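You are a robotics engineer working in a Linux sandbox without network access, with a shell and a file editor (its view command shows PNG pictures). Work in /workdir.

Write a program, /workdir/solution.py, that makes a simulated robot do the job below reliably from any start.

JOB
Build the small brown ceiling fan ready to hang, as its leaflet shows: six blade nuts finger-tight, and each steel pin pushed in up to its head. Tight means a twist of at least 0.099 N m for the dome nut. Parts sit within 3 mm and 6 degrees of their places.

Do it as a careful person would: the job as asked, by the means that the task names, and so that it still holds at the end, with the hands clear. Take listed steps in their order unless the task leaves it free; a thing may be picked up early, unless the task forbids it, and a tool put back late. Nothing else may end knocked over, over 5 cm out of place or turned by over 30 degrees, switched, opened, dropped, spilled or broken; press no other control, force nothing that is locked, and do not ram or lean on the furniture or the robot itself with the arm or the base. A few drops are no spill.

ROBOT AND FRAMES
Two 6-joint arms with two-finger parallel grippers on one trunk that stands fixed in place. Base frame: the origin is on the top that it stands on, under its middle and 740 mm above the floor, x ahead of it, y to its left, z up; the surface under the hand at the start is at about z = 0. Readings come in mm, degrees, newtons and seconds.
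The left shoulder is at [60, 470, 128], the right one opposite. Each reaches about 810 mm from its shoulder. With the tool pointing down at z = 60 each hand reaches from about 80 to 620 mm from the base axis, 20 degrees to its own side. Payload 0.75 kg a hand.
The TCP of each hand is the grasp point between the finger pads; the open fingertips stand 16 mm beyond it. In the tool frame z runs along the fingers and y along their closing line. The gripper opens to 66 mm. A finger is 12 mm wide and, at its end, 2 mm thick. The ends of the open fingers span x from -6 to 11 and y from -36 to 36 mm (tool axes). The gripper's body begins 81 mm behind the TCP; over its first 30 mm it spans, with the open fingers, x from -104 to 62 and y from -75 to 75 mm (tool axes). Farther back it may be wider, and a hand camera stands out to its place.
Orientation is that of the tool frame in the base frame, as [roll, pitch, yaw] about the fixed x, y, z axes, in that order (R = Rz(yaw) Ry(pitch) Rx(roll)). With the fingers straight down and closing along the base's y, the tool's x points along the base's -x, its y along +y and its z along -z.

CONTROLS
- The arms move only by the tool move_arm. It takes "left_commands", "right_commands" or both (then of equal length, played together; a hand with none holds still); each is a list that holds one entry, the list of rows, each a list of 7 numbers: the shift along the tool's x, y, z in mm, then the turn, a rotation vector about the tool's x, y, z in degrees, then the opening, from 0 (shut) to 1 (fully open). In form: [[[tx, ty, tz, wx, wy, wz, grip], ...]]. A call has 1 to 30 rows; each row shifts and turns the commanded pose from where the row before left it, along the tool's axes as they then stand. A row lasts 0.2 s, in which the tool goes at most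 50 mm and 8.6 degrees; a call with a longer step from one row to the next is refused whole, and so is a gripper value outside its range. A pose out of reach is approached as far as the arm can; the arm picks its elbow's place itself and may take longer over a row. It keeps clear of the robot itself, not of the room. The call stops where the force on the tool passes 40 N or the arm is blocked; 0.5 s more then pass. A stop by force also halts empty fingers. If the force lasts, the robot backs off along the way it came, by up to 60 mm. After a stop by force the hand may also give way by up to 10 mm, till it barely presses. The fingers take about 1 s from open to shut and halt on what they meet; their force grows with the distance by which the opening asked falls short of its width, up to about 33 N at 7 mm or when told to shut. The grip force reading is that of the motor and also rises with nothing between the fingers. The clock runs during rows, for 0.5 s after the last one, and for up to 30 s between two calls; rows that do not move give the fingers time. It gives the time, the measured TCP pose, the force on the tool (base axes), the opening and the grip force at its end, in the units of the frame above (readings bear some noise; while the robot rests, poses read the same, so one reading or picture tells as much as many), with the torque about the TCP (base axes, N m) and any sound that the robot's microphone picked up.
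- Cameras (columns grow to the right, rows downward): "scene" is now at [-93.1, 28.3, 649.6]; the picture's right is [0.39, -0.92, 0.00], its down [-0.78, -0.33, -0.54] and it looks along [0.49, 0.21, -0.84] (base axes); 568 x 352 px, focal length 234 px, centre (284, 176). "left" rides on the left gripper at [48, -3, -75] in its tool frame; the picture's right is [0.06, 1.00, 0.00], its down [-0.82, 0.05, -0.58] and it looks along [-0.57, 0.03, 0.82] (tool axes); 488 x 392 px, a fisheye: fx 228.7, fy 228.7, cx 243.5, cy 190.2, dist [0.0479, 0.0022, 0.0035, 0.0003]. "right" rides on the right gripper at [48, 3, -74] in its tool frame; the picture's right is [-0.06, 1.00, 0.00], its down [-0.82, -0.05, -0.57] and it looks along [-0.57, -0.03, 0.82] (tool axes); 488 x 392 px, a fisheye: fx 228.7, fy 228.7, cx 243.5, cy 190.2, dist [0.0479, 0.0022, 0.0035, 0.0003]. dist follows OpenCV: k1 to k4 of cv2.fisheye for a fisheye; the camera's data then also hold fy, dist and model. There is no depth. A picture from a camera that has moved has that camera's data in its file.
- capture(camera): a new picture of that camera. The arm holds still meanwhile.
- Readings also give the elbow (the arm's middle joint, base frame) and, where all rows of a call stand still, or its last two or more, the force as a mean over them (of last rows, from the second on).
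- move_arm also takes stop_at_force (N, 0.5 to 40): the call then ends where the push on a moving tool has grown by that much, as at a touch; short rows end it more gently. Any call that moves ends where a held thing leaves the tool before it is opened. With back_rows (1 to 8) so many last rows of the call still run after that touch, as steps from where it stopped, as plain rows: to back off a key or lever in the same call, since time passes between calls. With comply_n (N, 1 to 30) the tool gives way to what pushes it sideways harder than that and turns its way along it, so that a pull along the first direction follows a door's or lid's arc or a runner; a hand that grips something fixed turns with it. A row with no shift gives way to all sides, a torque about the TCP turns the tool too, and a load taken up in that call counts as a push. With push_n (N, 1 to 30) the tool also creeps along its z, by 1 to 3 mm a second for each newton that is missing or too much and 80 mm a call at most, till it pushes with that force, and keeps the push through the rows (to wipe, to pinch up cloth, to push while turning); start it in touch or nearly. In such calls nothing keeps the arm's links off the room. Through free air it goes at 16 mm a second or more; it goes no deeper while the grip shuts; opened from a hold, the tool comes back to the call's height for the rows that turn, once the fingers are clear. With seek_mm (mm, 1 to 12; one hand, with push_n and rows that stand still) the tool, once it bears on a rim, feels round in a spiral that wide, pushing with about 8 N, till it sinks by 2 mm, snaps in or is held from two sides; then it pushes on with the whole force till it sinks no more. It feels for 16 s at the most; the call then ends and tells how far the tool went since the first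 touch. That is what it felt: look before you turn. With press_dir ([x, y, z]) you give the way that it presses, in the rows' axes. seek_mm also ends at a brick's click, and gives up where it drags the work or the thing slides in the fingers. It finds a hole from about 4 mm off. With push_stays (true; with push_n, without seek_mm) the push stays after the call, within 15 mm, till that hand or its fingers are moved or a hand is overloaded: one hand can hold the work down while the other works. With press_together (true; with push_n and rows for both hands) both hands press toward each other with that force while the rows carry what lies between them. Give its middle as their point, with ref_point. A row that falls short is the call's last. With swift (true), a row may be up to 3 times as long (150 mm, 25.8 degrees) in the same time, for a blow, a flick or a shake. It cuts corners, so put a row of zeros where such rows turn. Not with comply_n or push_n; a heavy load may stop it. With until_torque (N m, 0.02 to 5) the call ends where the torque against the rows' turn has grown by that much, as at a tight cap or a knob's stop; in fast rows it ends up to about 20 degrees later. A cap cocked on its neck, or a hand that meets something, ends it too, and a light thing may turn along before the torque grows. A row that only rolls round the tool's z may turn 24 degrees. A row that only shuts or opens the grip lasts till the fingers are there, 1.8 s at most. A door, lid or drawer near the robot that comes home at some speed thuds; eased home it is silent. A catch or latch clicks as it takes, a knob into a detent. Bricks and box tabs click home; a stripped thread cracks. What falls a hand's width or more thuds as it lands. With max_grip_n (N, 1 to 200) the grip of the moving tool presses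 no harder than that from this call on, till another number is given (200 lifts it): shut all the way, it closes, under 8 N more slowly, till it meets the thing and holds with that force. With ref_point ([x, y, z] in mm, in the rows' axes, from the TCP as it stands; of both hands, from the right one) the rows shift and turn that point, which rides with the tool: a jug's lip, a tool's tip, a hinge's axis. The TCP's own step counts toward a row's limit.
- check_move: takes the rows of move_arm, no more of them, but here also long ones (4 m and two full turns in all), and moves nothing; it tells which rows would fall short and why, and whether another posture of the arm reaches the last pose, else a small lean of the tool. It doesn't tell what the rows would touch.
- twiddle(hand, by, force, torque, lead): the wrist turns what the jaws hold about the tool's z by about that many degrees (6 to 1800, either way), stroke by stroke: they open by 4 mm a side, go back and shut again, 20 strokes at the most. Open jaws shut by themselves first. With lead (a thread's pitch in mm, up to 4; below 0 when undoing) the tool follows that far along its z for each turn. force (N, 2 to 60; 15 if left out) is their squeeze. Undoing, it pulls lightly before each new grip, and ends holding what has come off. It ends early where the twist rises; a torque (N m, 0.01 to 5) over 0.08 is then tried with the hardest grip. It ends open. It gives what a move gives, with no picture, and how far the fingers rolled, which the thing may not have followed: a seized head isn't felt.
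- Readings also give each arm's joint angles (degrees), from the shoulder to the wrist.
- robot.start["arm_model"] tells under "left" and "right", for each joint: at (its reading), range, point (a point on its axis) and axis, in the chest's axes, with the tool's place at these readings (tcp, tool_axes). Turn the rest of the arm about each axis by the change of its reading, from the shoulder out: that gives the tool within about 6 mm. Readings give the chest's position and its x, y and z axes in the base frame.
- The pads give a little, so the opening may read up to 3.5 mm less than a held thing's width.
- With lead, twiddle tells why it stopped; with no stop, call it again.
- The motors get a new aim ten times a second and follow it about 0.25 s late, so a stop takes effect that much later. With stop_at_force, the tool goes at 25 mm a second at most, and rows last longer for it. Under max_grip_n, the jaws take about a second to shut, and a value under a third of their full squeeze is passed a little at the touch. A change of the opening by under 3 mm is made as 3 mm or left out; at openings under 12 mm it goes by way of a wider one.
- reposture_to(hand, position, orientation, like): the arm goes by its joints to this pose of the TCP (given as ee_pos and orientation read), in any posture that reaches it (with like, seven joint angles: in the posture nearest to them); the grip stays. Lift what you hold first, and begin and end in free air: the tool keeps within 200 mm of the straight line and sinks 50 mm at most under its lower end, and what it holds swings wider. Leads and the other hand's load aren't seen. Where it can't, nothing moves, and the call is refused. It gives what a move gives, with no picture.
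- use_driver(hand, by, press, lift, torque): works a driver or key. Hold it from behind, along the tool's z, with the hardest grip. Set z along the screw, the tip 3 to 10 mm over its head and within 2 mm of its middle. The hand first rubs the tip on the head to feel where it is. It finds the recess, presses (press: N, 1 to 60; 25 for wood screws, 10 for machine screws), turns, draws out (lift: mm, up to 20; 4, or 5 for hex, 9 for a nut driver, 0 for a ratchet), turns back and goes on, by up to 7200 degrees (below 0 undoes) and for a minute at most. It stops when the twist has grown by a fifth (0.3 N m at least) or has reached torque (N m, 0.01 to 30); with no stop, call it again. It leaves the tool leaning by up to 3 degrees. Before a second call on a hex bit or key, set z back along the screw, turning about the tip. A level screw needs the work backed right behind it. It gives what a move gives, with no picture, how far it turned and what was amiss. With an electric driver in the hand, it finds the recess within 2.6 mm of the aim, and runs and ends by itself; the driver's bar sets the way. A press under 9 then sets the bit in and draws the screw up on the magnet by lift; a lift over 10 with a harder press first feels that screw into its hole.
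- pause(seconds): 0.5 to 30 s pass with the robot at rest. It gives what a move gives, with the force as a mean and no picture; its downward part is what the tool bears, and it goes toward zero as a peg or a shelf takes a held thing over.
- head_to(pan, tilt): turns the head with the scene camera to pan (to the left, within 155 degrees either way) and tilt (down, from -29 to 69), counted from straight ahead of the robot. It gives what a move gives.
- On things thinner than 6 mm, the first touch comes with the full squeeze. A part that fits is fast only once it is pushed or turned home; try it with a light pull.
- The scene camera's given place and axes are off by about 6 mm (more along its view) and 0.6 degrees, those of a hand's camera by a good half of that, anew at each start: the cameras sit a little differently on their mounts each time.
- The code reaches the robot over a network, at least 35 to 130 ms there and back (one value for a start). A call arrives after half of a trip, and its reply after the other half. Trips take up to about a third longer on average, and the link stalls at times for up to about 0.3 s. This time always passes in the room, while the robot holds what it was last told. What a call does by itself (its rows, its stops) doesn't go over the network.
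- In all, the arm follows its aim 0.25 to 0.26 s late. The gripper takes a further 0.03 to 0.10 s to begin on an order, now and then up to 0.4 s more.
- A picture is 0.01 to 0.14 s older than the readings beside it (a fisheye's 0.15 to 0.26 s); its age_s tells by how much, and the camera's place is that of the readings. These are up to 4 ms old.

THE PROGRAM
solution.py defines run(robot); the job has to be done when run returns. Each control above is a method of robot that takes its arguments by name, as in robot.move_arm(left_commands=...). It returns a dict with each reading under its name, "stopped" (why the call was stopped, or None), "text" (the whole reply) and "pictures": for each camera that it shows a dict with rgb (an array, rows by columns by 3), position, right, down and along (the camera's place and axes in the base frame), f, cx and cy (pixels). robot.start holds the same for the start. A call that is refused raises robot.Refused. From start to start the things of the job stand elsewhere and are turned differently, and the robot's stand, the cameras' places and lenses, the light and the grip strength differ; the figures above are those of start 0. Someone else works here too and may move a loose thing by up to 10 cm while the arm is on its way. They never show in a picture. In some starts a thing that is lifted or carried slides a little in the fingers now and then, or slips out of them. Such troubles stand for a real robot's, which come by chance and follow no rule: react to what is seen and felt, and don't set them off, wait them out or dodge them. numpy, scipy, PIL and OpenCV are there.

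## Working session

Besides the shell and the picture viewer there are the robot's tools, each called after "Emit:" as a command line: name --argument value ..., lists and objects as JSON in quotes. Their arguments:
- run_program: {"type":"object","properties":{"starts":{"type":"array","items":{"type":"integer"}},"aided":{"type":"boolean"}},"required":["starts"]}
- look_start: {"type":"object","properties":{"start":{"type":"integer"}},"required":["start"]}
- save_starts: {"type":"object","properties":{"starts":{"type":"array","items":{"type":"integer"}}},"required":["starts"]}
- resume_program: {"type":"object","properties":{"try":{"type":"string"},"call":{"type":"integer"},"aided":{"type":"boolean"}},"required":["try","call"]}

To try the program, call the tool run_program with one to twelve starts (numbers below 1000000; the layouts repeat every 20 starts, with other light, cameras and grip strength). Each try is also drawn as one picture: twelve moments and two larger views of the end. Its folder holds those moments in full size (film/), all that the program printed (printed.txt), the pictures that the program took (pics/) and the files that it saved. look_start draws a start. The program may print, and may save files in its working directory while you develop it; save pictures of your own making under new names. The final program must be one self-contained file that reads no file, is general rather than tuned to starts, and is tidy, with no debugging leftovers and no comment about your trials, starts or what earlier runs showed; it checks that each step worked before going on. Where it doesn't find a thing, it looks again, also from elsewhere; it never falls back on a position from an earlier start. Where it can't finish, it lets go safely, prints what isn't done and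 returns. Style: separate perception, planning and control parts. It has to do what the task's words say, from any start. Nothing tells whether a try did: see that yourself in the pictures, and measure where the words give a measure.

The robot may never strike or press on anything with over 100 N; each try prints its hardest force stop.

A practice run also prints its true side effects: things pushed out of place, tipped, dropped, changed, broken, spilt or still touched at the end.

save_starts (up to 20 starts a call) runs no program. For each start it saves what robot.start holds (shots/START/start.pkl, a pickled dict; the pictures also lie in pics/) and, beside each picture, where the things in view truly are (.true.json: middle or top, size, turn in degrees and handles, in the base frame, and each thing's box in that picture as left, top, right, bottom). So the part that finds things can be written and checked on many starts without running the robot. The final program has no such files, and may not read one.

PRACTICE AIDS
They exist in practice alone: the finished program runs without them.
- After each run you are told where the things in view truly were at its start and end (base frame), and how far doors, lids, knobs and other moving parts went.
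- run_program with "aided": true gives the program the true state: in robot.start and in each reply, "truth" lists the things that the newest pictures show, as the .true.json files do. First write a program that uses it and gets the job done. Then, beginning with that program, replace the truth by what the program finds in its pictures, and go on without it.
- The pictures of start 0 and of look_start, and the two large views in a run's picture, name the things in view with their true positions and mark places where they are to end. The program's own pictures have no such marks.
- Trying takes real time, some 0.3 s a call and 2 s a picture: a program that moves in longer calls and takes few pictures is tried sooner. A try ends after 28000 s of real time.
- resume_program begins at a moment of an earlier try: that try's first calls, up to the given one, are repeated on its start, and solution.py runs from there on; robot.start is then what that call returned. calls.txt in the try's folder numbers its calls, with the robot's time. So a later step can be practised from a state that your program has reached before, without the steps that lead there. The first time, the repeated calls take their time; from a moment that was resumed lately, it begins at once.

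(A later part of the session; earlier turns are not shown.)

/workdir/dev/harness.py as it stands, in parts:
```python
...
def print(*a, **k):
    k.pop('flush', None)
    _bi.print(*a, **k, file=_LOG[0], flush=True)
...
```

```bash
cd /workdir; cat src/h_control.py; cat src/g_grasps.py
```

```text
# ======================================================================================
# Control of one arm
# ======================================================================================

class Arm:
    """Moves an arm by its calibrated pose, and takes its pictures.

    Weight and friction hold each joint until its aim is some way ahead of it. The arm keeps that lead in its commands,
    on the side toward which the joint is to go. What its model lacks, as under a load, it learns as a bias.
    """

    FRICTION, FRICTION_PER_NM = np.array([0.14, 0.22, 0.42, 0.15, 0.21, 0.18]), np.array([0, 0.06, 0, 0, 0, 0])
    SAG, SAG_PER_NM = np.array([0, 0.18, 0, 0, 0, 0]), np.array([0, 0.09, 0.1, 0.6, 0.33, 0])
    SCATTER, WRIST_STIFFNESS = 0.14, 0.135

    def __init__(self, robot, side):
        self.robot, self.side = robot, side
        self.chain = Chain(robot.start, side)
        picture = robot.start["pictures"][side]
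        self.calibration = Calibration(self.chain, inv(read_pose(robot.start, side)) @ given_pose(picture))
        self.planner = Planner(self.calibration)
        self.tint = View(picture, given_pose(picture)).table_colour()
        self.grip = 1.0
        self.carry(None)
        self.note(robot.start)
        self.guess_aim()
        self.home = self.q.copy()

    def carry(self, hold):
        self.hold, self.bias = hold, np.zeros(6)
        self.doubt = np.full(6, 0.1 if hold is None else 0.5 if hold.thing.kind is ROD else 0.15) ** 2

    def note(self, reply):
        self.reply = reply
        joints = self.chain.angles(reply[self.side + "_joint angles"])
        self.q = self.chain.solve(read_pose(reply, self.side), joints)
        if self.q is None:
            self.q = joints
        self.width = reply[self.side + "_gripper_width"]

    @property
    def tool(self):
        return self.calibration.tool(self.q)

    @property
    def at_home(self):
        return np.abs(self.q - self.home).max() < 5

    def lead(self, q, sides=0):
        loads = self.chain.loads(q)
        friction = self.FRICTION + self.FRICTION_PER_NM * np.abs(loads)
        return sides * friction - self.SAG - self.SAG_PER_NM * loads + self.bias

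    def guess_aim(self):
        """The robot has set the aim itself, to where the arm was."""
        self.aim, self.sure = self.q + np.clip(0, self.lead(self.q, -1), self.lead(self.q, 1)), False

    def fix_aim(self):
        """Give the guessed aim as a pose, so that the steps of later rows add to a known one."""
        T = self.chain.tool(self.aim)
        angles = Rotation.from_matrix(T[:3, :3]).as_euler("xyz", degrees=True)
        with contextlib.suppress(self.robot.Refused):
            self.note(self.robot.reposture_to(hand=self.side, position=T[:3, 3].tolist(), orientation=angles.tolist(),
                                              like=self.chain.readings(self.aim)))
            self.sure = not self.reply["stopped"]

    def view_of(self, picture, q, width):
        tool = self.calibration.tool(q)
        view = View(picture, tool @ self.calibration.mount(), self.tint)
        view.mask_fingers(tool, width)
        view.shot = picture, q, width
        return view

    def look(self):
        return self.view_of(self.robot.capture(camera=self.side)["pictures"][self.side], self.q, self.width)

    def send(self, aims, rest=2, **options):
        """Command the aims in turn, one row each; tells whether the arm was stopped on the way."""
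        rows, ends, last = [], [], self.chain.tool(self.aim)
        for aim in list(aims) + [aims[-1] if len(aims) else self.aim] * rest:
            goal = self.chain.tool(aim)
            step = difference(last, goal)
            n = int(max(np.linalg.norm(step[:3]) / 48, np.linalg.norm(step[3:]) / 8.4)) + 1
            parts = [blend(last, goal, k / n) for k in range(n + 1)]
            rows += [[*map(float, difference(a, b)), float(self.grip)] for a, b in zip(parts, parts[1:])]
            ends += [aim] * n
            last = goal
        for k in range(0, len(rows), 30):
            self.note(self.robot.move_arm(**{self.side + "_commands": [rows[k:k + 30]]}, **options))
            self.aim = ends[k:k + 30][-1]
            if self.reply["stopped"] or any("out of reach" in key for key in self.reply):
                self.guess_aim()
                return True
        return False

    def follow(self, path, rest=1, touching=False, **options):
        """Go through postures. Unless the hand may be touching something, a stop is a trouble."""
        path = np.vstack([self.q, path])
        spans = np.ptp(path, axis=0)
        due, sides, aims = path[0], np.zeros(6), []
        for q in path[1:]:
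            moving = (np.abs(q - due) > 0.02) & (spans > 0.12)
            sides = np.where(moving, np.sign(q - due), sides)
            if not aims:
                aims.append(due + self.lead(due, sides))
            due = np.where(moving, q, due)
            aims.append(due + self.lead(due, sides))
        stopped = self.send(aims, rest, **options)
        if stopped and not touching:
            raise Trouble(f"the {self.side} arm was stopped: {self.reply['stopped'] or 'out of reach'}")
        if not touching:
            self.learn(due - self.q, spans)
        return stopped

    def learn(self, short, spans):
        """Adjust the bias of the joints that moved by how far they fell short."""
        moved_, noise = spans > 0.25, (1.2 * self.SCATTER) ** 2
        self.doubt = self.doubt + 0.02 ** 2 + min(0.002 * spans.max(), 0.1) ** 2
        self.doubt = np.where(moved_, np.maximum(self.doubt, short ** 2 / 6 - noise), self.doubt)
        gain = moved_ * self.doubt / (self.doubt + noise)
        self.bias, self.doubt = np.clip(self.bias + gain * short, -1.5, 1.5), (1 - gain) * self.doubt

    def travel(self, route):
        if not self.sure:
            self.fix_aim()
        for a, b in zip(route, route[1:]):
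            tools = [self.chain.tool(q) for q in np.linspace(a, b, 9)]
            steps = np.array([difference(A, B) for A, B in zip(tools, tools[1:])])
            rows = 8 * max(np.linalg.norm(steps[:, :3], axis=1).max() / 40,
                           np.linalg.norm(steps[:, 3:], axis=1).max() / 7.8)
            self.follow([a + (b - a) * s for s in eased(rows)], rest=1 if b is route[-1] else 0)

    def postures(self, goal, step):
        start, q, path = self.tool, self.q, []
        for s in eased(max(distance(start, goal) / step, np.linalg.norm(difference(start, goal)[3:]) / 4)):
            q = self.calibration.solve(blend(start, goal, s), q)
            if q is None:
                raise Trouble("a pose is out of reach")
            path.append(q)
        return path

    def line(self, goal, step=12.0, **options):
        return self.follow(self.postures(goal, step), **options)

    def settle(self, goal, point, away, within=0.5, slack=0.7, tries=7):
        """Bring a point that rides with the tool to its place, with some slack along the way away from it."""
        weights = np.diag([1, 1, 1, 0.8, 0.8, 0.5])
        weights[:3, :3] -= slack * np.outer(unit(away), unit(away))

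        def miss(q):
            T = self.calibration.tool(q)
            return weights @ np.r_[apply(goal, point) - apply(T, point), rotvec(goal[:3, :3] @ T[:3, :3].T)]

        error = np.zeros(6)
        for k in range(tries):
            before, error = error, miss(self.q)
            off = np.linalg.norm(error[:3])
            if off < within * (1 + 0.15 * k) and np.linalg.norm(error[3:]) < 0.4 + within:
                break
            if k > 1 and off > 3.5 and before[:3] @ error[:3] > 3.5 ** 2:
                raise Trouble(f"the {self.side} hand is held back")
            J = np.array([(error - miss(self.q + step)) / 0.01 for step in 0.01 * np.eye(6)]).T
            self.follow([self.q + self.cheapest_step(J, error)])
        return np.linalg.norm(miss(self.q)[:3])

    def cheapest_step(self, J, error):
        """The joints' step against an error. A joint stays put if its friction would add more error than it saves."""
        best = (np.inf, None)
        for chosen in list(itertools.product((False, True), repeat=6))[1:]:
            k, step = np.array(chosen), np.zeros(6)
            step[k] = np.linalg.solve(J[:, k].T @ J[:, k] + 0.01 * np.eye(k.sum()), J[:, k].T @ error)
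            cost = ((error - J @ step) ** 2).sum() + ((J[:, k] * self.SCATTER) ** 2).sum()
            best = min(best, (cost, step), key=lambda pair: pair[0])
        return best[1]

    def relax(self):
        """Stop pressing: aim at where the arm is."""
        self.send([self.q + self.lead(self.q)], rest=0)

    def roll(self, angle, width=None, rate=24.0, rest=0, **options):
        """Turn the last joint alone, after setting the fingers. Tells whether it was stopped."""
        rows, n = [], int(abs(angle) / rate) + 1
        if width is not None:
            self.grip = width / FULL_OPENING
            rows.append([0.0] * 6 + [self.grip])
        rows += [[0.0] * 5 + [float(angle / n), self.grip]] * n + [[0.0] * 6 + [self.grip]] * rest
        self.note(self.robot.move_arm(**{self.side + "_commands": [rows]}, **options))
        self.aim = self.aim + angle * np.eye(6)[5]
        if self.reply["stopped"]:
            self.guess_aim()
        return bool(self.reply["stopped"])

    @property
    def twist(self):
        """The torque with which the last joint drives, friction included, in N m."""
        return self.WRIST_STIFFNESS * (self.aim[5] - self.q[5])

    def open_to(self, width, **options):
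        self.grip = float(np.clip(width / FULL_OPENING, 0, 1))
        self.send([], rest=1, **options)
        return self.width


def eased(rows):
    """Fractions of a way, one for each row, that start and end gently."""
    n = int(np.ceil(rows))
    speeds = np.ones(max(n, 1)) if n < 4 else np.r_[0.35, 0.7, np.ones(n - 2), 0.65, 0.3]
    return np.cumsum(speeds) / speeds.sum()


# ======================================================================================
# Planning: how to hold a part so that it can be taken at one place and left at another
# ======================================================================================

APPROACH, LAYING_AREA = 45.0, (90, 560, -160, 515)
SQUEEZE = {NUT: 10, REEL: 15}
PINCHED, PINCH_WIDE, PINCH_EDGE, PINCH_TILT = 38.0, FULL_OPENING - 10, 5.5, 9.0


class Grasp:
    """A way to hold a part whose width between the pads is known.

    The tool has a yaw and a lean in the part's frame, and a spin about its own z. The point lies depth beyond its TCP
    and pad along its x. A grasp that does not mount is good for moving the part on the table only.
    """

    def __init__(self, point, yaw, lean, depth, width, cost, mounts=True, pad=4.0, slack=12.0, spin=0.0):
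        self.point, self.T = point, pose(point, pointing(yaw, lean)) @ turn(z=spin) @ shift(-pad, 0, -depth)
        self.width, self.opening, self.cost, self.mounts = width, width + slack, cost, mounts


def tips_over(height, lean):
    """The height of the fingertips' middle when their lower corner is at that height."""
    return height + 5.2 * abs(np.sin(np.radians(lean)))


def both_ways(*leans):
    return [sign * lean for lean in leans for sign in (1, -1)]


GRASPS = {
    BLADE: [Grasp((50, 0, tips_over(3, lean)), yaw, lean, 16, 21, abs(lean) / 30 + yaw / 180, yaw == 0, slack=16)
            for yaw in (0, 180) for lean in [0] + both_ways(10, 20, 30)],
    NUT: [Grasp((0, 0, 1.8), 0, 0, 16, 13, 0, pad=0)]
    + [Grasp((0, 0, tips_over(1.2, lean)), 0, lean, 14.5, 14.2, 0.3 + abs(lean) / 100, False, slack=7)
       for lean in (10, 20, 25, 30, 35, 42, 49, 55, -20, -35, -45)],
    ROD: [Grasp((0, 0, 170), 90, lean, 6, 20, abs(lean - 12) / 40) for lean in (0, 12, 24)],
    PIN: [Grasp((1.5, 0, -5), 0, lean, 16, 12.5, cost, slack=10) for lean, cost in ((120, 0), (126, 0), (133, 1))],
    BELL: [Grasp((0, 0, 60.5), 0, lean, 9, 34, abs(lean - 60) / 40 if lean > 0 else 0.8)
           for lean in (52, 60, 68, -48, -56)]
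    + [Grasp((0, 0, tips_over(54, lean)), 0, lean, 16, 34, 0.3, False) for lean in (0, 25)],
    RING: [Grasp((0, 0, 8), 0, lean, 13, 36, abs(lean - 54) / 40) for lean in (44, 50, 54, 57)]
    + [Grasp((0, 0, tips_over(1.5, lean)), 0, lean, 16, 36, 0.3, False) for lean in (0, 25, -25)],
    CUP: [Grasp((8 * np.sign(lean), side * 42, 44), 0, lean, 16, 4, abs(lean - 45) / 40 if lean > 0 else 0.8)
          for side in (-1, 1) for lean in (35, 45, 55, -40)]
    + [Grasp((0, 42, 41), 0, 0, 16, 4, 0.3, False)],
    SHACKLE: [Grasp((0, 0, 50), 0, lean, 9, 28, abs(lean - 35) / 40, abs(lean) > 15)
              for lean in (0, 25, 35, 45, 55, -25, -40)],
    REEL: [Grasp((0, 0, 0), 0, lean, 11, 30, abs(lean - 55) / 80) for lean in (45, 55, 65, -46, -60)],
}


def rescue_grasps(height, yaws, depth, width, leans=(), slack=12.0):
    """Grasps for a part that lies on its side: from above, leaning either way."""
    return [Grasp((0, 0, height), yaw, lean, depth, width, 1 + abs(abs(lean) - 90) / 60, False, slack=slack)
            for yaw in yaws for lean in both_ways(65, 90, 115) + list(leans)]


GRASPS[NUT] += rescue_grasps(5, [0], 14, 14.2, both_ways(77, 103), 7)
GRASPS[NUT] += [Grasp((0, 0, 7.5), 0, 90, 13.5, 15, 1.5, False, slack=7, spin=spin) for spin in (90, -90)]
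GRASPS[ROD] += [grasp for z in (65, 90, 115) for grasp in rescue_grasps(z, [90], 11, 20, (50, -45), 10)]
GRASPS[PIN] += rescue_grasps(-5, [0], 14, 12.5, slack=9) + rescue_grasps(20, [0], 14.5, 6, slack=10)
GRASPS[RING] += rescue_grasps(6, [0], 10, 36)
GRASPS[SHACKLE] += rescue_grasps(22, [0, 90], 10, 28, (45, 55, -42), 10)
GRASPS[REEL] += rescue_grasps(0, [0], 11, 30, (0, 25, -25))


class Place:
    """A pose at which a part is taken or left; turns about its z by the period do as well (0: by any angle).

    The way leads out of a fit, in the room's axes. A part that lies free has none.
    """

    def __init__(self, T, period, way=None):
        self.T, self.period, self.way = T, period, way


class Stance:
    """A grasp at a place: the poses of part and tool, the way out for the two, and the way back for the hand alone."""

    def __init__(self, grasp, T, way, back, cost):
        self.grasp, self.T, self.tool, self.way, self.back, self.cost = grasp, T, T @ grasp.T, way, back, cost


def reachable_stances(planner, kind, place, grasp, near):
    points, margins = hand_skin(grasp.opening)
    step = 5 if kind is NUT and place.period and not grasp.mounts else place.period or 15
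    for flip, angle in itertools.product((0, 180) if kind is REEL else (0,), np.arange(0, 360, step)):
        T = place.T @ turn(x=flip) @ turn(z=angle)
        tool = T @ grasp.T
        roll = abs(angle_between(tool[:3, 1], EZ) - 90)
        if tool[2, 2] > 0 or place.way is None and roll > 8 or (apply(tool, points)[:, 2] - margins).min() < -1.5:
            continue
        up, rear = APPROACH * EZ, -APPROACH * tool[:3, 2]
        ways = [(up, rear), (up, up), (3 * EZ + rear, rear)] if place.way is None else [(place.way, rear)]
        for rank, (way, back) in enumerate(ways[:1 if tool[2, 2] < -0.999 else 3]):
            postures = [planner.posture(moved(tool, step)) for step in (0 * way, way, back)]
            if all(q is not None for q in postures):
                cost = np.mean([planner.strain(q) for q in postures]) * 2 + planner.length(postures[0], near) / 1500
                yield Stance(grasp, T, way, back, cost + roll / 30 + 0.3 * rank)


def best_stance(planner, kind, places, grasp, obstacles, near, carrying=True):
    """The cheapest stance with a free way for the open hand and for the loaded one, or None."""
    best, load = None, apply(inv(grasp.T), kind.skin)
    options = [s for place in places for s in reachable_stances(planner, kind, place, grasp, near)]
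    for s in sorted(options, key=lambda s: s.cost):
        if best and s.cost >= best.cost:
            break
        away = moved(s.tool, s.way)
        gap = planner.least_gap([s.tool, moved(s.tool, s.back)], obstacles, grasp.opening)
        if gap >= 0:
            gap = min(gap, planner.least_gap([s.tool, away], obstacles, grasp.width))
        loaded = [blend(s.tool, away, 0.2), away] if places[0].way is None and kind is not ROD else [away]
        if gap >= 0 and (not carrying or planner.least_gap(loaded, obstacles, grasp.width, load) >= 0):
            s.cost += 2 * ramp(gap, 8, 0) ** 2
            best = s if best is None or s.cost < best.cost else best
    return best


def plan_transfer(planner, kind, start, ends, obstacles, near):
    """The stances in which to take a part and to leave it at one of the ends, or None."""
    best, least = None, np.inf
    for grasp in sorted(GRASPS[kind], key=lambda g: g.cost):
        if grasp.cost + 0.5 < least and (grasp.mounts or ends[0].way is None):
            first = best_stance(planner, kind, [start], grasp, obstacles, near)
            last = first and best_stance(planner, kind, ends, grasp, obstacles, planner.posture(first.tool))
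            if last and grasp.cost + first.cost + last.cost < least:
                best, least = (first, last), grasp.cost + first.cost + last.cost
    return best


def stances_at(planner, kind, places, obstacles, near, grasps=None):
    """The best stance for each grasp that can be had at one of the places."""
    for grasp in GRASPS[kind] if grasps is None else grasps:
        options = (best_stance(planner, kind, [place], grasp, obstacles, near) for place in places)
        yield from itertools.islice(filter(None, options), 1)


def ways_to_take(planner, thing, obstacles, near):
    return stances_at(planner, thing.kind, [Place(thing.T, thing.kind.period)], obstacles, near)


def plan_shove(planner, thing, obstacles, length=60.0):
    """How the shut fingertips can push a part into the open: the tool's first pose and its way, or None."""
    skin, itself, options = apply(thing.T, thing.kind.skin), Obstacles(lumps_of([thing])), []
    for way in drum((1, 0), sides=24):
        gaps = [obstacles.gap(skin + s * way, np.zeros(len(skin)), 40, False) for s in np.linspace(0, length, 9)]
        if min(gaps) > min(gaps[0] - 1, 2) and lies_in(thing.middle + length * way, LAYING_AREA):
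            options.append((gaps[-1], way))
    for _, way in sorted(options, key=lambda option: -option[0]):
        for lean, yaw, behind in itertools.product((0, 20, 35, 50), range(0, 360, 30), (6, 12)):
            tips = thing.middle - way * (((thing.middle - skin) @ way).max() + behind)
            tips[2] = tips_over(max(skin[:, 2].min(), 0) + 0.2 * np.ptp(skin[:, 2]), lean) + 1
            tool = pose(tips, pointing(heading(way) + yaw, lean)) @ shift(-4, 0, -FINGERTIP)
            path = [tool @ shift(z=-APPROACH), tool, moved(tool, (length + behind) * way)]
            if (planner.least_gap(path[:2], itself, 0) > 0
                    and planner.least_gap(path + [path[2] @ shift(z=-APPROACH)], obstacles, 0) > 0):
                return tool, (length + behind) * way
    return None


def pinching(bore, attitude, edge, width):
    """The tool's pose for a pinch of that width, with the far fingertip that short of a bore's line.

    The tool is tilted, so that the near finger covers the pin's head while the far one lets its point pass.
    """
    R = pointing(*attitude)
    side = np.sign(R[1, 1])
    far = bore @ pose((0, -14, 0), R) @ shift(z=-edge)
    return far @ turn(x=side * PINCH_TILT) @ shift(-4.4, side * width / 2, -FINGERTIP)


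def pinch_attitude(planner, bore, lean, obstacles):
    """The yaw and lean in which to pinch a pin: near the wanted lean, with the camera on the upper side if need be."""
    costs, leans = {}, (0, 5, 10, 20, 35, 45, 55, 65, 72)
    for attitude in [(180, -angle) for angle in leans] + [(0, angle) for angle in leans]:
        tools = [pinching(bore, attitude, PINCH_EDGE + back, PINCH_WIDE) for back in (0, APPROACH)]
        gap = min(planner.least_gap(tools, obstacles, FULL_OPENING),
                  planner.least_gap([pinching(bore, attitude, PINCH_EDGE, PINCHED)], obstacles, PINCHED + 18))
        if gap >= 0:
            strain = sum(planner.strain(planner.posture(tool)) for tool in tools)
            costs[attitude] = strain + abs(abs(attitude[1]) - lean) / 20 + (attitude[0] == 0) / 2 + ramp(gap, 4, 0)
    if not costs:
        raise Trouble("the pin cannot be reached to press it home")
    return min(costs, key=costs.get)


def lies_in(point, area):
    return area[0] < point[0] < area[1] and area[2] < point[1] < area[3]


def free_spots(kind, rest, lumps, near, area=LAYING_AREA, cell=5.0):
    """Places at which a part may be laid down in a resting pose, the roomiest first."""
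    low = np.array(area[::2])
    grid = np.ones(((np.array(area[1::2]) - low) / cell).astype(int)[::-1], np.uint8)
    grid[[0, -1]] = grid[:, [0, -1]] = 0
    for lump, T in lumps:
        if apply(T, lump.corners)[:, 2].min() < 130:
            blank(grid, (apply(T, lump.corners)[:, :2] - low) / cell, 1)
    clearance = cell * cv2.distanceTransform(grid, cv2.DIST_L2, 5)
    points = brick(np.arange(area[0], area[1], 10), np.arange(area[2], area[3], 10), [0])
    lying, scores = tilt_of(rest) > 45, []
    period = kind.period if kind.period > 60 or lying else 0
    yaws = range(-135, 181, 45) if lying else (0, -25, 25, -50, 50, -90, 90) if period else (0,)
    for yaw in yaws:
        outline = thinned(apply(turn(z=yaw) @ rest, kind.skin)[:, :2], 12)
        gaps = lookup(clearance, (points[:, None, :2] + outline - low) / cell).min(1)
        score = np.minimum(gaps, 60) - np.linalg.norm(points[:, :2] - near[:2], axis=1) / 25 - abs(yaw) / (40 if lying else 10)
        scores.append(np.where(gaps > 10, score, -np.inf))
    scores = np.array(scores)
    while np.isfinite(scores.max()):
        i, k = np.unravel_index(scores.argmax(), scores.shape)
        yield Place(pose(points[k]) @ turn(z=yaws[i]) @ rest, period)
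        scores[i, np.linalg.norm(points - points[k], axis=1) < 35] = -np.inf


class Joint:
    """How a part goes onto its host. The seat, the way out of it and the peek are in the host's frame.

    The two begin to hold each other at that depth along the way, with the tip of the part leading. At the peek the
    camera sees both. The play is the covariance of the seated part's pose, and the side, a yaw and a lean of the
    tool, is the one from which the result is best checked. A pin is best pinched with the tool at that lean, at which
    the far finger meets no corner of the host that would twist it.
    """

    def __init__(self, kind, host, seat, period, depth, peek, play, way=EZ, tip=0.0, side=None, lean=0):
        self.kind, self.host, self.seat, self.period, self.depth = kind, host, seat, period, depth
        self.peek, self.play, self.way, self.tip, self.side = np.array(peek, float), play, way, tip * EZ, side
        self.short, self.lean = depth - 4 if kind is NUT else 0, lean

    def place(self, host, reach=None):
        """Where the part is carried to, with the way to the height of the peek, or by that reach."""
        return Place(host.T @ moved(self.seat, self.short * self.way), self.period,
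                     (reach or self.peek @ self.way - self.short) * host.T[:3, :3] @ self.way)


def blade_joint(seat):
    play = spread([0.6, 0.6, 0.6, 1, 5, 1], shift(x=14), np.eye(4))
    return Joint(BLADE, MOTOR, seat, 360, STUD_TOP - DECK, seat[:3, :3] @ (-28, 0, 30), play)


def nut_joint(seat, side):
    seat = seat @ shift(0, side * STUD_SIDE, PLATE)
    return Joint(NUT, MOTOR, seat, 0, STUD_TOP - DECK - PLATE, 34 * EZ, spread([0.3, 0.3, 0.5, 1, 1, 20]))


def socket_joint(kind, host, z, side):
    play = spread([0.3, 0.3, 0.2, 0.6, 0.6, 3], shift(z=14), np.eye(4))
    return Joint(kind, host, shift(z=z), 180, 28, 44 * EZ, play, side=side)


def sleeve_joint(kind, z, bore=0.0):
    play = spread([0.7, 0.7, 0.3, 1, 1, 0.1])
    return Joint(kind, ROD, shift(z=z), 0, ROD_LENGTH - z - bore, (ROD_LENGTH - z + 16) * EZ, play, tip=bore)


def pin_joint(host, z, lean):
    play = spread([0.3, 0.3, 0.5, 1.5, 1.5, 0.1])
    seat = shift(0, 14, z) @ turn(x=90)
    return Joint(PIN, host, seat, 0, PIN_LENGTH, (0, 52, -5), play, EY, PIN_LENGTH, (0, 45), lean)


BLADE_JOINTS = [(blade_joint(seat), [nut_joint(seat, side) for side in (-1, 1)]) for seat in stud_pairs()]
HANGER_JOINTS = [
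    socket_joint(ROD, MOTOR, COLLAR, (-90, 45)), pin_joint(ROD, ROD_HOLES[0], 45),
    sleeve_joint(BELL, -13, 49), sleeve_joint(RING, 53), sleeve_joint(CUP, 65),
    socket_joint(SHACKLE, ROD, ROD_HOLES[1] - SHACKLE_HOLES[0], (-90, 45)),
    pin_joint(SHACKLE, SHACKLE_HOLES[0], 72),
    Joint(REEL, SHACKLE, shift(z=SHACKLE_HOLES[1]) @ turn(x=90), 0, 26, 42 * EZ, spread([0.4, 0.4, 0.7, 1, 1, 0.1]),
          side=(0, 45)),
    pin_joint(SHACKLE, SHACKLE_HOLES[1], 0)]
```

```bash
cd /workdir; python - <<'EOF'
import cv2
im=cv2.imread('runs/032_start47/dbg_050.jpg'); print(im.shape)
cv2.imwrite('view/a.png', im[:1040])
EOF
ls runs/032_start47/
```

```text
(1560, 2000, 3)
calls.txt
ck_042.pkl
dbg_050.jpg
film
film.png
follow.pkl
log.pkl
log.txt
pics
printed.txt
solution.py
```

View /workdir/view/a.png

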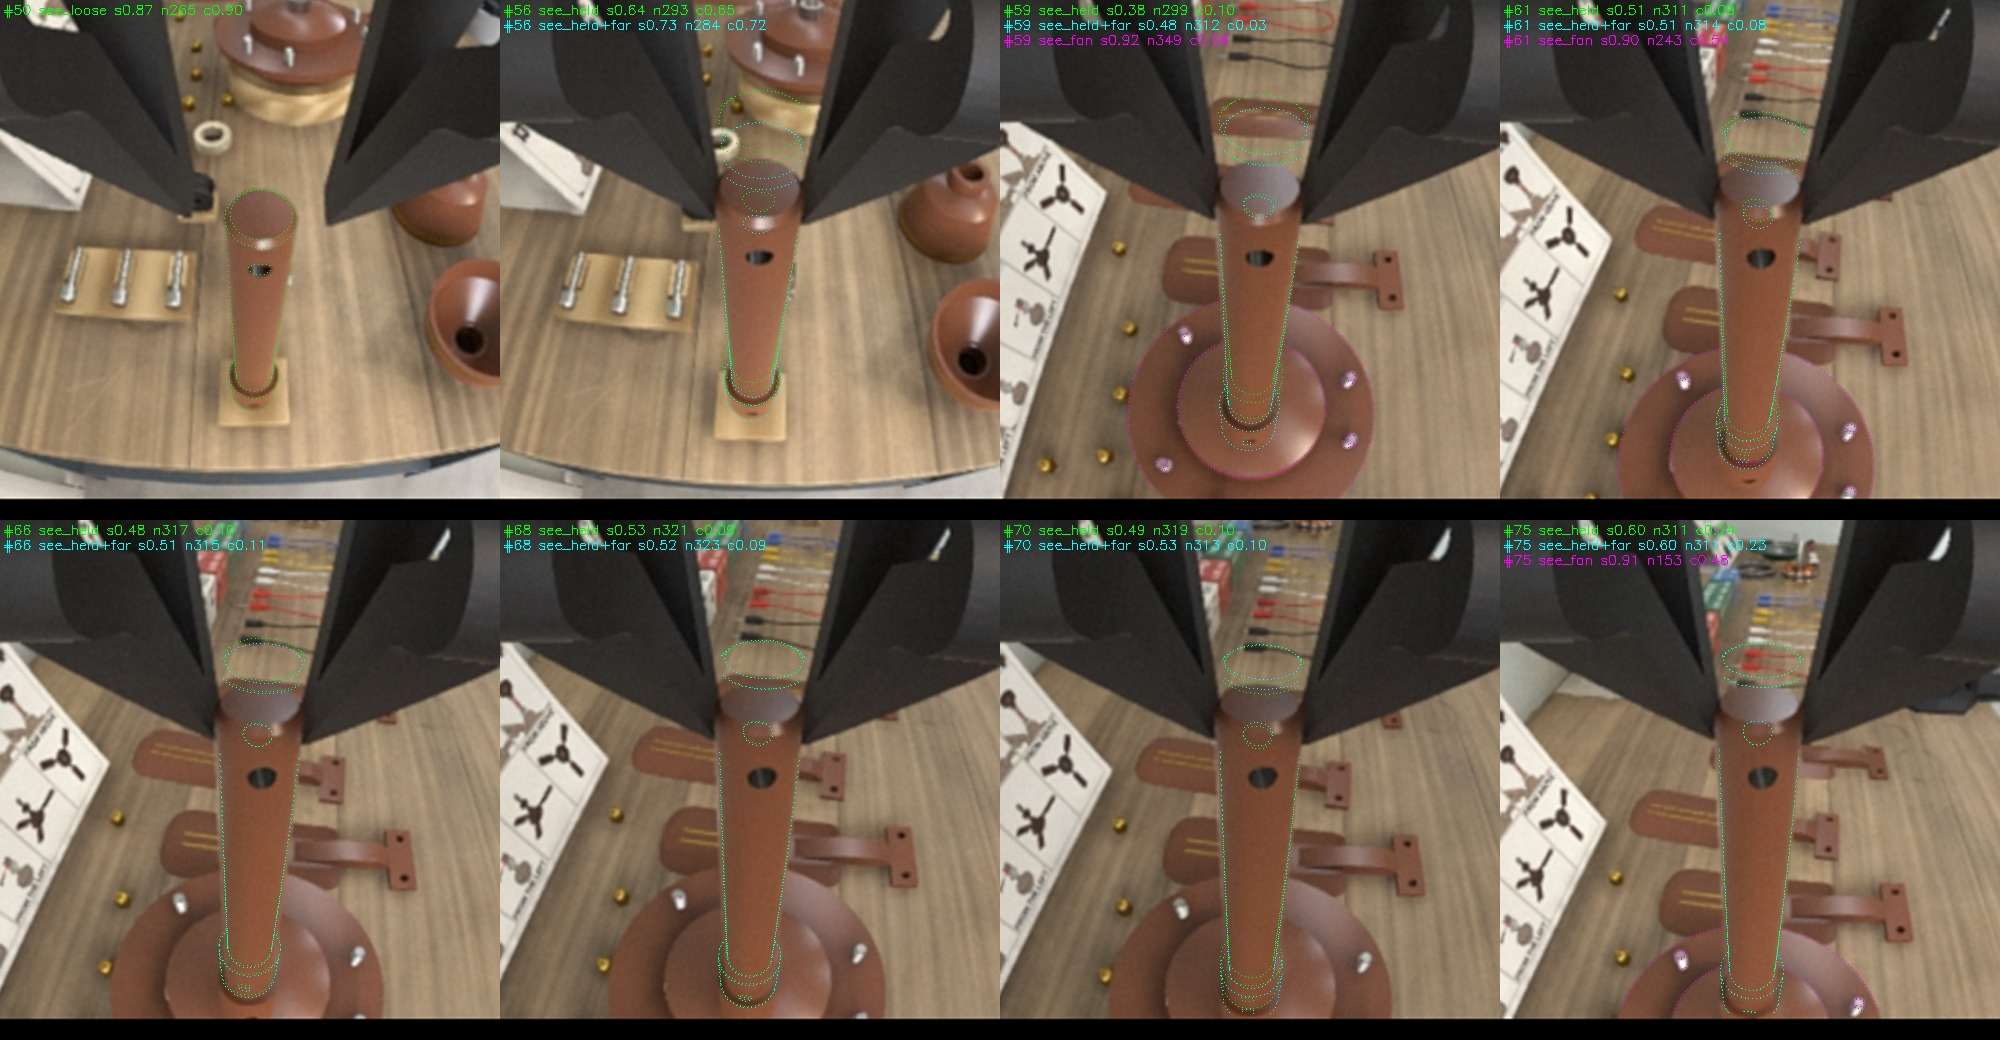

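```bash
cd /workdir; cat src/c_vision.py
```

```text
# ======================================================================================
# Perception: pictures, and the fitting of shapes to their edges
# ======================================================================================

def given_pose(picture):
    axes = np.array([picture["right"], picture["down"], picture["along"]], float).T
    return pose(picture["position"], Rotation.from_matrix(axes).as_matrix())


def blurred(image, sigma):
    return cv2.GaussianBlur(image, (0, 0), sigma)


def lookup(image, uv):
    """An image's values at places between its pixels; uv has the shape rows x columns x 2."""
    uv = uv.astype(np.float32)
    return cv2.remap(image, uv[..., 0], uv[..., 1], cv2.INTER_LINEAR, borderMode=cv2.BORDER_REPLICATE)


def blank(mask, uv, border):
    """Clear the convex hull of some pixels, and a border round it."""
    outline = cv2.convexHull(np.rint(np.clip(uv, -2000, 2000)).astype(np.int32))
    cv2.fillConvexPoly(mask, outline, 0)
    cv2.polylines(mask, [outline], True, 0, border)


class View:
    """A picture with its lens, the camera's pose T, and the mask of pixels that show the room."""

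    def __init__(self, picture, T, tint=None):
        self.rgb, self.T = np.asarray(picture["rgb"]), T
        self.focal = np.array([picture["f"], picture.get("fy", picture["f"])])
        self.centre = np.array([picture["cx"], picture["cy"]])
        self.dist = picture.get("dist")
        self.size = np.array(self.rgb.shape[1::-1])
        self.free = np.zeros(self.rgb.shape[:2], np.uint8)
        self.free[3:-3, 3:-3] = 1
        if self.dist is not None:
            corners = cv2.connectedComponents((blurred(self.rgb.max(2), 2) < 12).astype(np.uint8))[1]
            rim = np.isin(corners, [k for k in corners[[0, 0, -1, -1], [0, -1, 0, -1]] if k])
            rows, columns = np.indices(rim.shape)
            rim &= np.hypot(columns - self.centre[0], rows - self.centre[1]) > 0.5 * self.size[0]
            self.free[cv2.dilate(rim.astype(np.uint8), np.ones((13, 13))) > 0] = 0
        self.tint, self.table = tint, None

    @property
    def eye(self):
        return self.T[:3, 3]

    def bend(self, angle):
        k, s = self.dist, angle * angle
        return 1 + s * (k[0] + s * (k[1] + s * (k[2] + s * k[3])))

    def project(self, points):
        q = (points - self.eye) @ self.T[:3, :3]
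        if self.dist is None:
            return self.centre + self.focal * q[..., :2] / np.maximum(q[..., 2:], 1e-3)
        r = np.maximum(np.hypot(q[..., :1], q[..., 1:2]), 1e-9)
        angle = np.arctan2(r, q[..., 2:])
        return self.centre + self.focal * q[..., :2] * angle * self.bend(np.minimum(angle, 1.5)) / r

    def rays(self, uv):
        q = (np.asarray(uv, float) - self.centre) / self.focal
        if self.dist is None:
            return unit(np.concatenate([q, 1 + 0 * q[..., :1]], -1)) @ self.T[:3, :3].T
        r = angle = np.linalg.norm(q, axis=-1, keepdims=True)
        for _ in range(8):
            angle = r / self.bend(angle)
        return np.concatenate([unit(q) * np.sin(angle), np.cos(angle)], -1) @ self.T[:3, :3].T

    def on_level(self, uv, z=0.0):
        d = self.rays(uv)
        return self.eye + d * (z - self.eye[2]) / np.minimum(d[..., 2:], -1e-3)

    def pixels(self, uv):
        """Flat indices of the nearest pixels; those outside go to the masked border."""
        u = np.clip(np.rint(uv), 0, self.size - 1).astype(np.int32)
        return u[..., 1] * self.size[0] + u[..., 0]

    def shows(self, points):
        return self.free.ravel()[self.pixels(self.project(points))] > 0

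    def mask_fingers(self, tool, width):
        s = np.linspace(0, 1, 5)[:, None, None, None]
        for side in (-1, 1):
            corners = apply(tool, finger_corners(width, side))
            for a, b in zip(corners, corners[1:]):
                rings = np.stack([a, b])
                uv = self.project(rings + s * (np.roll(rings, 1, 1) - rings)).reshape(-1, 2)
                blank(self.free, uv, 5)

    @lru_cache(6)
    def smooth(self):
        return blurred(self.rgb.astype(np.float32), 0.6)

    @lru_cache(6)
    def colour(self):
        """Redness, yellowness and brightness, as logarithms."""
        r, g, b = np.moveaxis(np.log(blurred(self.rgb.astype(np.float32), 0.8) + 4), 2, 0)
        return np.dstack([r - g, g - b, g])

    def table_colour(self):
        """The median colour of the table top in front of the robot."""
        grid = brick(np.arange(130, 530, 8), np.arange(-500, 500, 8), [0])
        seen = self.colour().reshape(-1, 3)[self.pixels(self.project(grid[self.shows(grid)]))]
        if self.tint is not None:
            seen = seen[np.abs(seen[:, :2] - self.tint[:2]).max(1) < 0.05]
        return np.median(seen, axis=0) if len(seen) > 40 else self.tint

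    @lru_cache(40)
    def paint(self, paint):
        """For each pixel, from 0 to 1, how much it looks like that paint."""
        if self.table is None:
            self.table = self.table_colour()
        tint = self.table if self.tint is None else self.tint
        red, yellow, light = np.moveaxis(self.colour() - np.float32([*tint[:2], self.table[2]]), 2, 0)
        return {BROWN: lambda: ramp(red - 0.2 * yellow, 0.04, 0.12) * ramp(yellow, 0.4, 0.28),
                BRASS: lambda: ramp(yellow - 0.5 * np.maximum(red, 0), 0.15, 0.35),
                STEEL: lambda: ramp(-red - yellow, 0.08, 0.22) * ramp(light, -1.1, -0.7),
                BLACK: lambda: ramp(-red - yellow, 0.02, 0.15) * ramp(light, -0.35, -0.7),
                CREAM: lambda: ramp(light, 0.15, 0.4) * ramp(red, -0.02, -0.08),
                SHADE: lambda: ramp(light, -0.5, -1.3)}[paint]().astype(np.float32)

    @lru_cache(20)
    def edges(self):
        """Strength of the edges at each pixel, up to 127, for eight directions of their normals."""
        image = self.colour() * np.float32([3, 1.5, 1])
        gx, gy = (cv2.Sobel(image, cv2.CV_32F, *order, scale=0.125) for order in ((1, 0), (0, 1)))
        xx, xy, yy = (np.einsum("ijk,ijk->ij", a, b) for a, b in ((gx, gx), (gx, gy), (gy, gy)))
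        slopes = [np.sqrt(np.abs(xx * c * c + 2 * xy * c * s + yy * s * s))
                  for c, s in drum((1, 0), sides=16)[:8, :2].astype(np.float32)]
        excess = [np.maximum(slopes[k] - 1.3 * slopes[k - 4] - 0.008, 0) for k in range(8)]
        return [np.uint8(127.4 * e / (e + 0.04)) for e in excess]

    @lru_cache(16)
    def edges_within(self, reach):
        """The same for edges within reach of each pixel, less what is usual round it."""
        kernel = cv2.getStructuringElement(cv2.MORPH_ELLIPSE, (2 * reach - 1,) * 2)
        wide = [cv2.dilate(e, kernel) for e in self.edges()]
        return np.stack([np.int8((e - np.float32(0.6) * cv2.blur(e, (10 * reach + 5,) * 2)) * self.free).ravel()
                         for e in wide])


def hidden(eye, points, triangles):
    """Which of the points lie behind one of the triangles."""
    t, d = (triangles - eye).astype(np.float32), (points - eye).astype(np.float32)
    if not len(t) or not len(d):
        return np.zeros(len(d), bool)
    axis = unit(unit(d).mean(0))
    cone = np.arccos(np.clip(unit(d) @ axis, -1, 1).min())
    centres, sizes = t.mean(1), np.linalg.norm(t - t.mean(1, keepdims=True), axis=2).max(1)
    ranges = np.linalg.norm(centres, axis=1)
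    off = np.arccos(np.clip(centres @ axis / ranges, -1, 1)) - np.arcsin(np.minimum(sizes / ranges, 1))
    normals = np.cross(t[:, 1] - t[:, 0], t[:, 2] - t[:, 0])
    depths = (normals * t[:, 0]).sum(1)
    keep = (depths < 0) & ((off < cone) | (sizes > ranges))
    t, behind = t[keep], d @ normals[keep].T < depths[keep]
    for i in range(3):
        behind &= d @ np.cross(t[:, i - 1], t[:, i]).T <= 0
    return behind.any(1)


class Outline:
    """Points along those edges of a mesh that a view shows, with outward normals in the picture."""

    def __init__(self, view, mesh, T, blockers, most=400):
        self.view = view
        eye = apply(inv(T), view.eye)
        e = mesh.edges
        sight = unit(eye - (e[:, :3] + e[:, 3:6]) / 2)
        f1, f2 = (e[:, 6:9] * sight).sum(1), (e[:, 9:12] * sight).sum(1)
        marks = e[:, 12] == Mesh.MARK
        rims = ((f1 > 0) != (f2 > 0)) & ~marks
        keep = np.where(marks, f1 > 0.25, rims | (e[:, 12] == Mesh.CREASE) & (f1 > 0))
        e, sight, marks, rims = e[keep], sight[keep], marks[keep], rims[keep]
        a, b = apply(T, e[:, :3]), apply(T, e[:, 3:6])
        ends = np.r_[0, np.cumsum(np.minimum(np.linalg.norm(view.project(a) - view.project(b), axis=1), 600))]
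        self.spacing = max(2.0, ends[-1] / most / 2)
        s = np.arange(self.spacing / 2, ends[-1], self.spacing)
        i = np.searchsorted(ends, s) - 1
        points = a[i] + ((s - ends[i]) / (ends[i + 1] - ends[i]))[:, None] * (b[i] - a[i])
        inside = view.shows(points)
        i, points = i[inside], points[inside]
        R = T[:3, :3]
        lift = np.where(marks[:, None], e[:, 6:9], unit(e[:, 6:9] + e[:, 9:12]))
        lifted = points + (0.25 * lift + 0.4 * sight)[i] @ R.T
        seen = ~hidden(view.eye, lifted, np.vstack([apply(T, mesh.triangles), blockers]))
        i, points = i[seen], points[seen]
        uv = view.project(points)
        along = unit(view.project(points + 0.05 * unit(b - a)[i]) - uv)
        outward = view.project(points + 0.05 * np.where(marks[:, None], e[:, 9:12], lift)[i] @ R.T) - uv
        normals = along[:, ::-1] * (-1, 1)
        self.normals = normals * np.where((normals * outward).sum(1) < 0, -1, 1)[:, None]
        self.local, self.paints = apply(inv(T), points), e[i, 13].astype(int)
        self.rims, self.borders = rims[i], (rims | marks)[i]

    def __len__(self):
        return len(self.local)

    def slopes(self, T):
        """The points' pixels, and how these move as the pose is nudged."""
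        uv = self.view.project(apply(T, self.local))
        moves = [self.view.project(apply(nudged(T, step), self.local)) - uv for step in 0.01 * np.eye(6)]
        return uv, np.stack(moves, -1) / 0.01

    def contrast(self, uv, gap):
        """How much more of its paint lies inside than outside each border point."""
        result = np.zeros(uv.shape[:-1], np.float32)
        for paint in np.unique(self.paints[self.borders]):
            k = self.borders & (self.paints == paint)
            image, step = self.view.paint(paint).ravel(), gap * self.normals[k]
            result[..., k] = (image[self.view.pixels(uv[..., k, :] - step)]
                              - image[self.view.pixels(uv[..., k, :] + step)])
        return result

    def crossings(self, uv, reach):
        """Offsets along the normals at which the picture has edges, and the strengths of these."""
        s = np.arange(-reach - 1, reach + 1.01, 0.5)
        line = uv[:, None] + s[:, None] * self.normals[:, None]
        along = self.normals[:, None, ::-1] * (-1, 1)
        profile = sum(lookup(self.view.smooth(), line + k * along) for k in (-1, 0, 1)) / 3
        slope = np.linalg.norm(profile[:, 2:] - profile[:, :-2], axis=2)
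        left, mid, right = slope[:, :-2], slope[:, 1:-1], slope[:, 2:]
        offsets = s[2:-2] + 0.25 * np.clip((left - right) / np.minimum(left - 2 * mid + right, -1e-6), -1, 1)
        relative = np.maximum(mid - 1.5, 0) / (profile[:, 2:-2].mean(2) + 25)
        strengths = ((mid > left) & (mid >= right)) * relative ** 2 / (relative ** 2 + 0.07 ** 2)
        gain = self.contrast(np.moveaxis(line[:, 2:-2], 1, 0), 2.0).T
        return offsets, strengths * np.where(self.borders[:, None], 0.75 + 0.35 * gain, 0.6)


class Fit:
    """A fitted pose with its covariance, and how well the pictures bear it out."""

    def __init__(self, T, C, information=None, support=0.0, count=0, score=0.0, contrast=0.0):
        self.T, self.C, self.information = T, C, information
        self.support, self.count, self.score, self.contrast = support, count, score, contrast


def outlines(views, mesh, T, blockers, most=400):
    found = [Outline(view, mesh, T, blockers, most) for view in views]
    return [o for o in found if len(o) >= 6]


def search(mesh, T, C, views, blockers, keep):
    """The best few poses on a grid over all that the covariance C allows, with the grid's step in pixels."""
    found = outlines(views, mesh, T, blockers, 160)
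    if not found:
        return [], 0
    slopes = [o.slopes(T) for o in found]
    values, vectors = np.linalg.eigh(C)
    root = vectors * np.sqrt(np.maximum(values, 0))
    across = np.vstack([np.einsum("ni,nij->nj", o.normals, J) for o, (_, J) in zip(found, slopes)]) @ root
    powers, axes = np.linalg.eigh(2 * across.T @ across / len(across))
    pixels = np.sqrt(np.maximum(powers, 1e-9))
    if pixels.max() < 1.2:
        return [(0.0, T)], 1
    for reach in (1, 2, 3, 4, 6, 8, 12):
        counts = np.rint(2.4 * pixels / (reach + 1.2) - 0.2)
        if np.prod(2 * counts + 1) * len(across) < 2.5e6:
            break
    ranges = [np.arange(-n, n + 1) * (reach + 1.2) / p for n, p in zip(counts, pixels)]
    grid = np.stack(np.meshgrid(*ranges), -1).reshape(-1, 6)
    grid = grid[(grid ** 2).sum(1) < 8]
    steps = grid @ (root @ axes).T
    scores = -0.01 * (grid ** 2).sum(1)
    for o, (uv, J) in zip(found, slopes):
        places = np.float32(uv) + (np.float32(steps) @ np.float32(J.reshape(-1, 6).T)).reshape(len(steps), -1, 2)
        bins = np.rint(np.arctan2(o.normals[:, 1], o.normals[:, 0]) * 8 / np.pi).astype(int) % 8
        edges = o.view.edges_within(reach)[bins, o.view.pixels(places)] / np.float32(127)
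        scores += (edges + 0.4 * o.contrast(places, reach + 1.5)).sum(1) / len(across)
    best = []
    while len(best) < keep and scores.max() > (0.7 * best[0][0] if best else -9):
        k = scores.argmax()
        best.append((scores[k], nudged(T, steps[k])))
        scores[np.linalg.norm((grid - grid[k]) * pixels, axis=1) < 1.9 * (reach + 1.2)] = -9
    return best, reach


def refine(mesh, T, guess, C, views, blockers, widths):
    """Draw the pose T to the nearest edges, within ever fewer pixels. The last unknown is the edges' swell."""
    prior = np.diag(np.full(7, 1 / 0.25 ** 2))
    prior[:6, :6] = np.linalg.inv(C + 1e-6 * np.eye(6))
    for width in widths:
        found = outlines(views, mesh, T, blockers)
        if not found:
            return Fit(guess, C)
        rows, offsets, strengths, contrasts = [], [], [], []
        for o in found:
            uv, J = o.slopes(T)
            rows.append(np.c_[np.einsum("ni,nij->nj", o.normals, J), o.borders])
            crossing, strength = o.crossings(uv, np.ceil(2.5 * width))
            offsets.append(crossing), strengths.append(strength), contrasts.append(o.contrast(uv, 2.0)[o.rims])
        A, offsets, strengths = np.vstack(rows), np.vstack(offsets), np.vstack(strengths)
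        trust = min(1.0, 150 / len(A)) / 0.5 ** 2
        away, step = np.r_[difference(guess, T), 0], np.zeros(7)
        for sigma in width * np.array([1, 1, 0.85, 0.7, 0.7, 0.7]):
            weights = strengths * np.exp(-0.5 * ((offsets - (A @ step)[:, None]) / sigma) ** 2)
            total = weights.sum(1)
            aims = (weights * offsets).sum(1) / (total + 1e-9)
            w = trust * total / (total + 0.25) / max(1.0, sigma)
            H = A.T @ (w[:, None] * A)
            step = np.linalg.solve(H + prior, A.T @ (w * aims) - prior @ away)
        T = nudged(T, step[:6])
    near = (strengths * np.exp(-0.5 * ((offsets - (A @ step)[:, None]) / 0.8) ** 2)).max(1)
    borders = A[:, 6] > 0
    support = float(np.minimum(near[borders] / 0.5, 1).mean()) if borders.any() else 0.0
    contrasts = np.concatenate(contrasts)
    contrast = float(contrasts.mean()) if len(contrasts) else 0.0
    surprise = (away + step) @ prior @ (away + step)
    information = H[:6, :6] - np.outer(H[:6, 6], H[:6, 6]) / (H[6, 6] + prior[6, 6])
    return Fit(T, np.linalg.inv(information + prior[:6, :6]), information, support, len(A),
               near.mean() + 0.2 * contrast - 0.003 * surprise, contrast)


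def fit(mesh, guesses, views, blockers=None, keep=2):
    """The pose of a mesh that best suits the views, near one of the guesses: pairs of pose and covariance."""
    blockers = np.zeros((0, 3, 3)) if blockers is None else blockers
    starts = []
    for guess, C in guesses:
        best, reach = search(mesh, guess, C, views, blockers, keep)
        starts += [(score, T, guess, C, reach) for score, T in best]
    results = [Fit(*guesses[0])]
    for _, T, guess, C, reach in sorted(starts, key=lambda s: -s[0])[:keep + (len(guesses) > 1)]:
        widths = [reach + 1.0] * (1 + (reach > 2)) + [2.0] * (reach > 1) + [1.3, 0.9]
        results.append(refine(mesh, T, guess, C, views, blockers, widths))
    return max(results, key=lambda r: r.score if r.count else -9.0)
```

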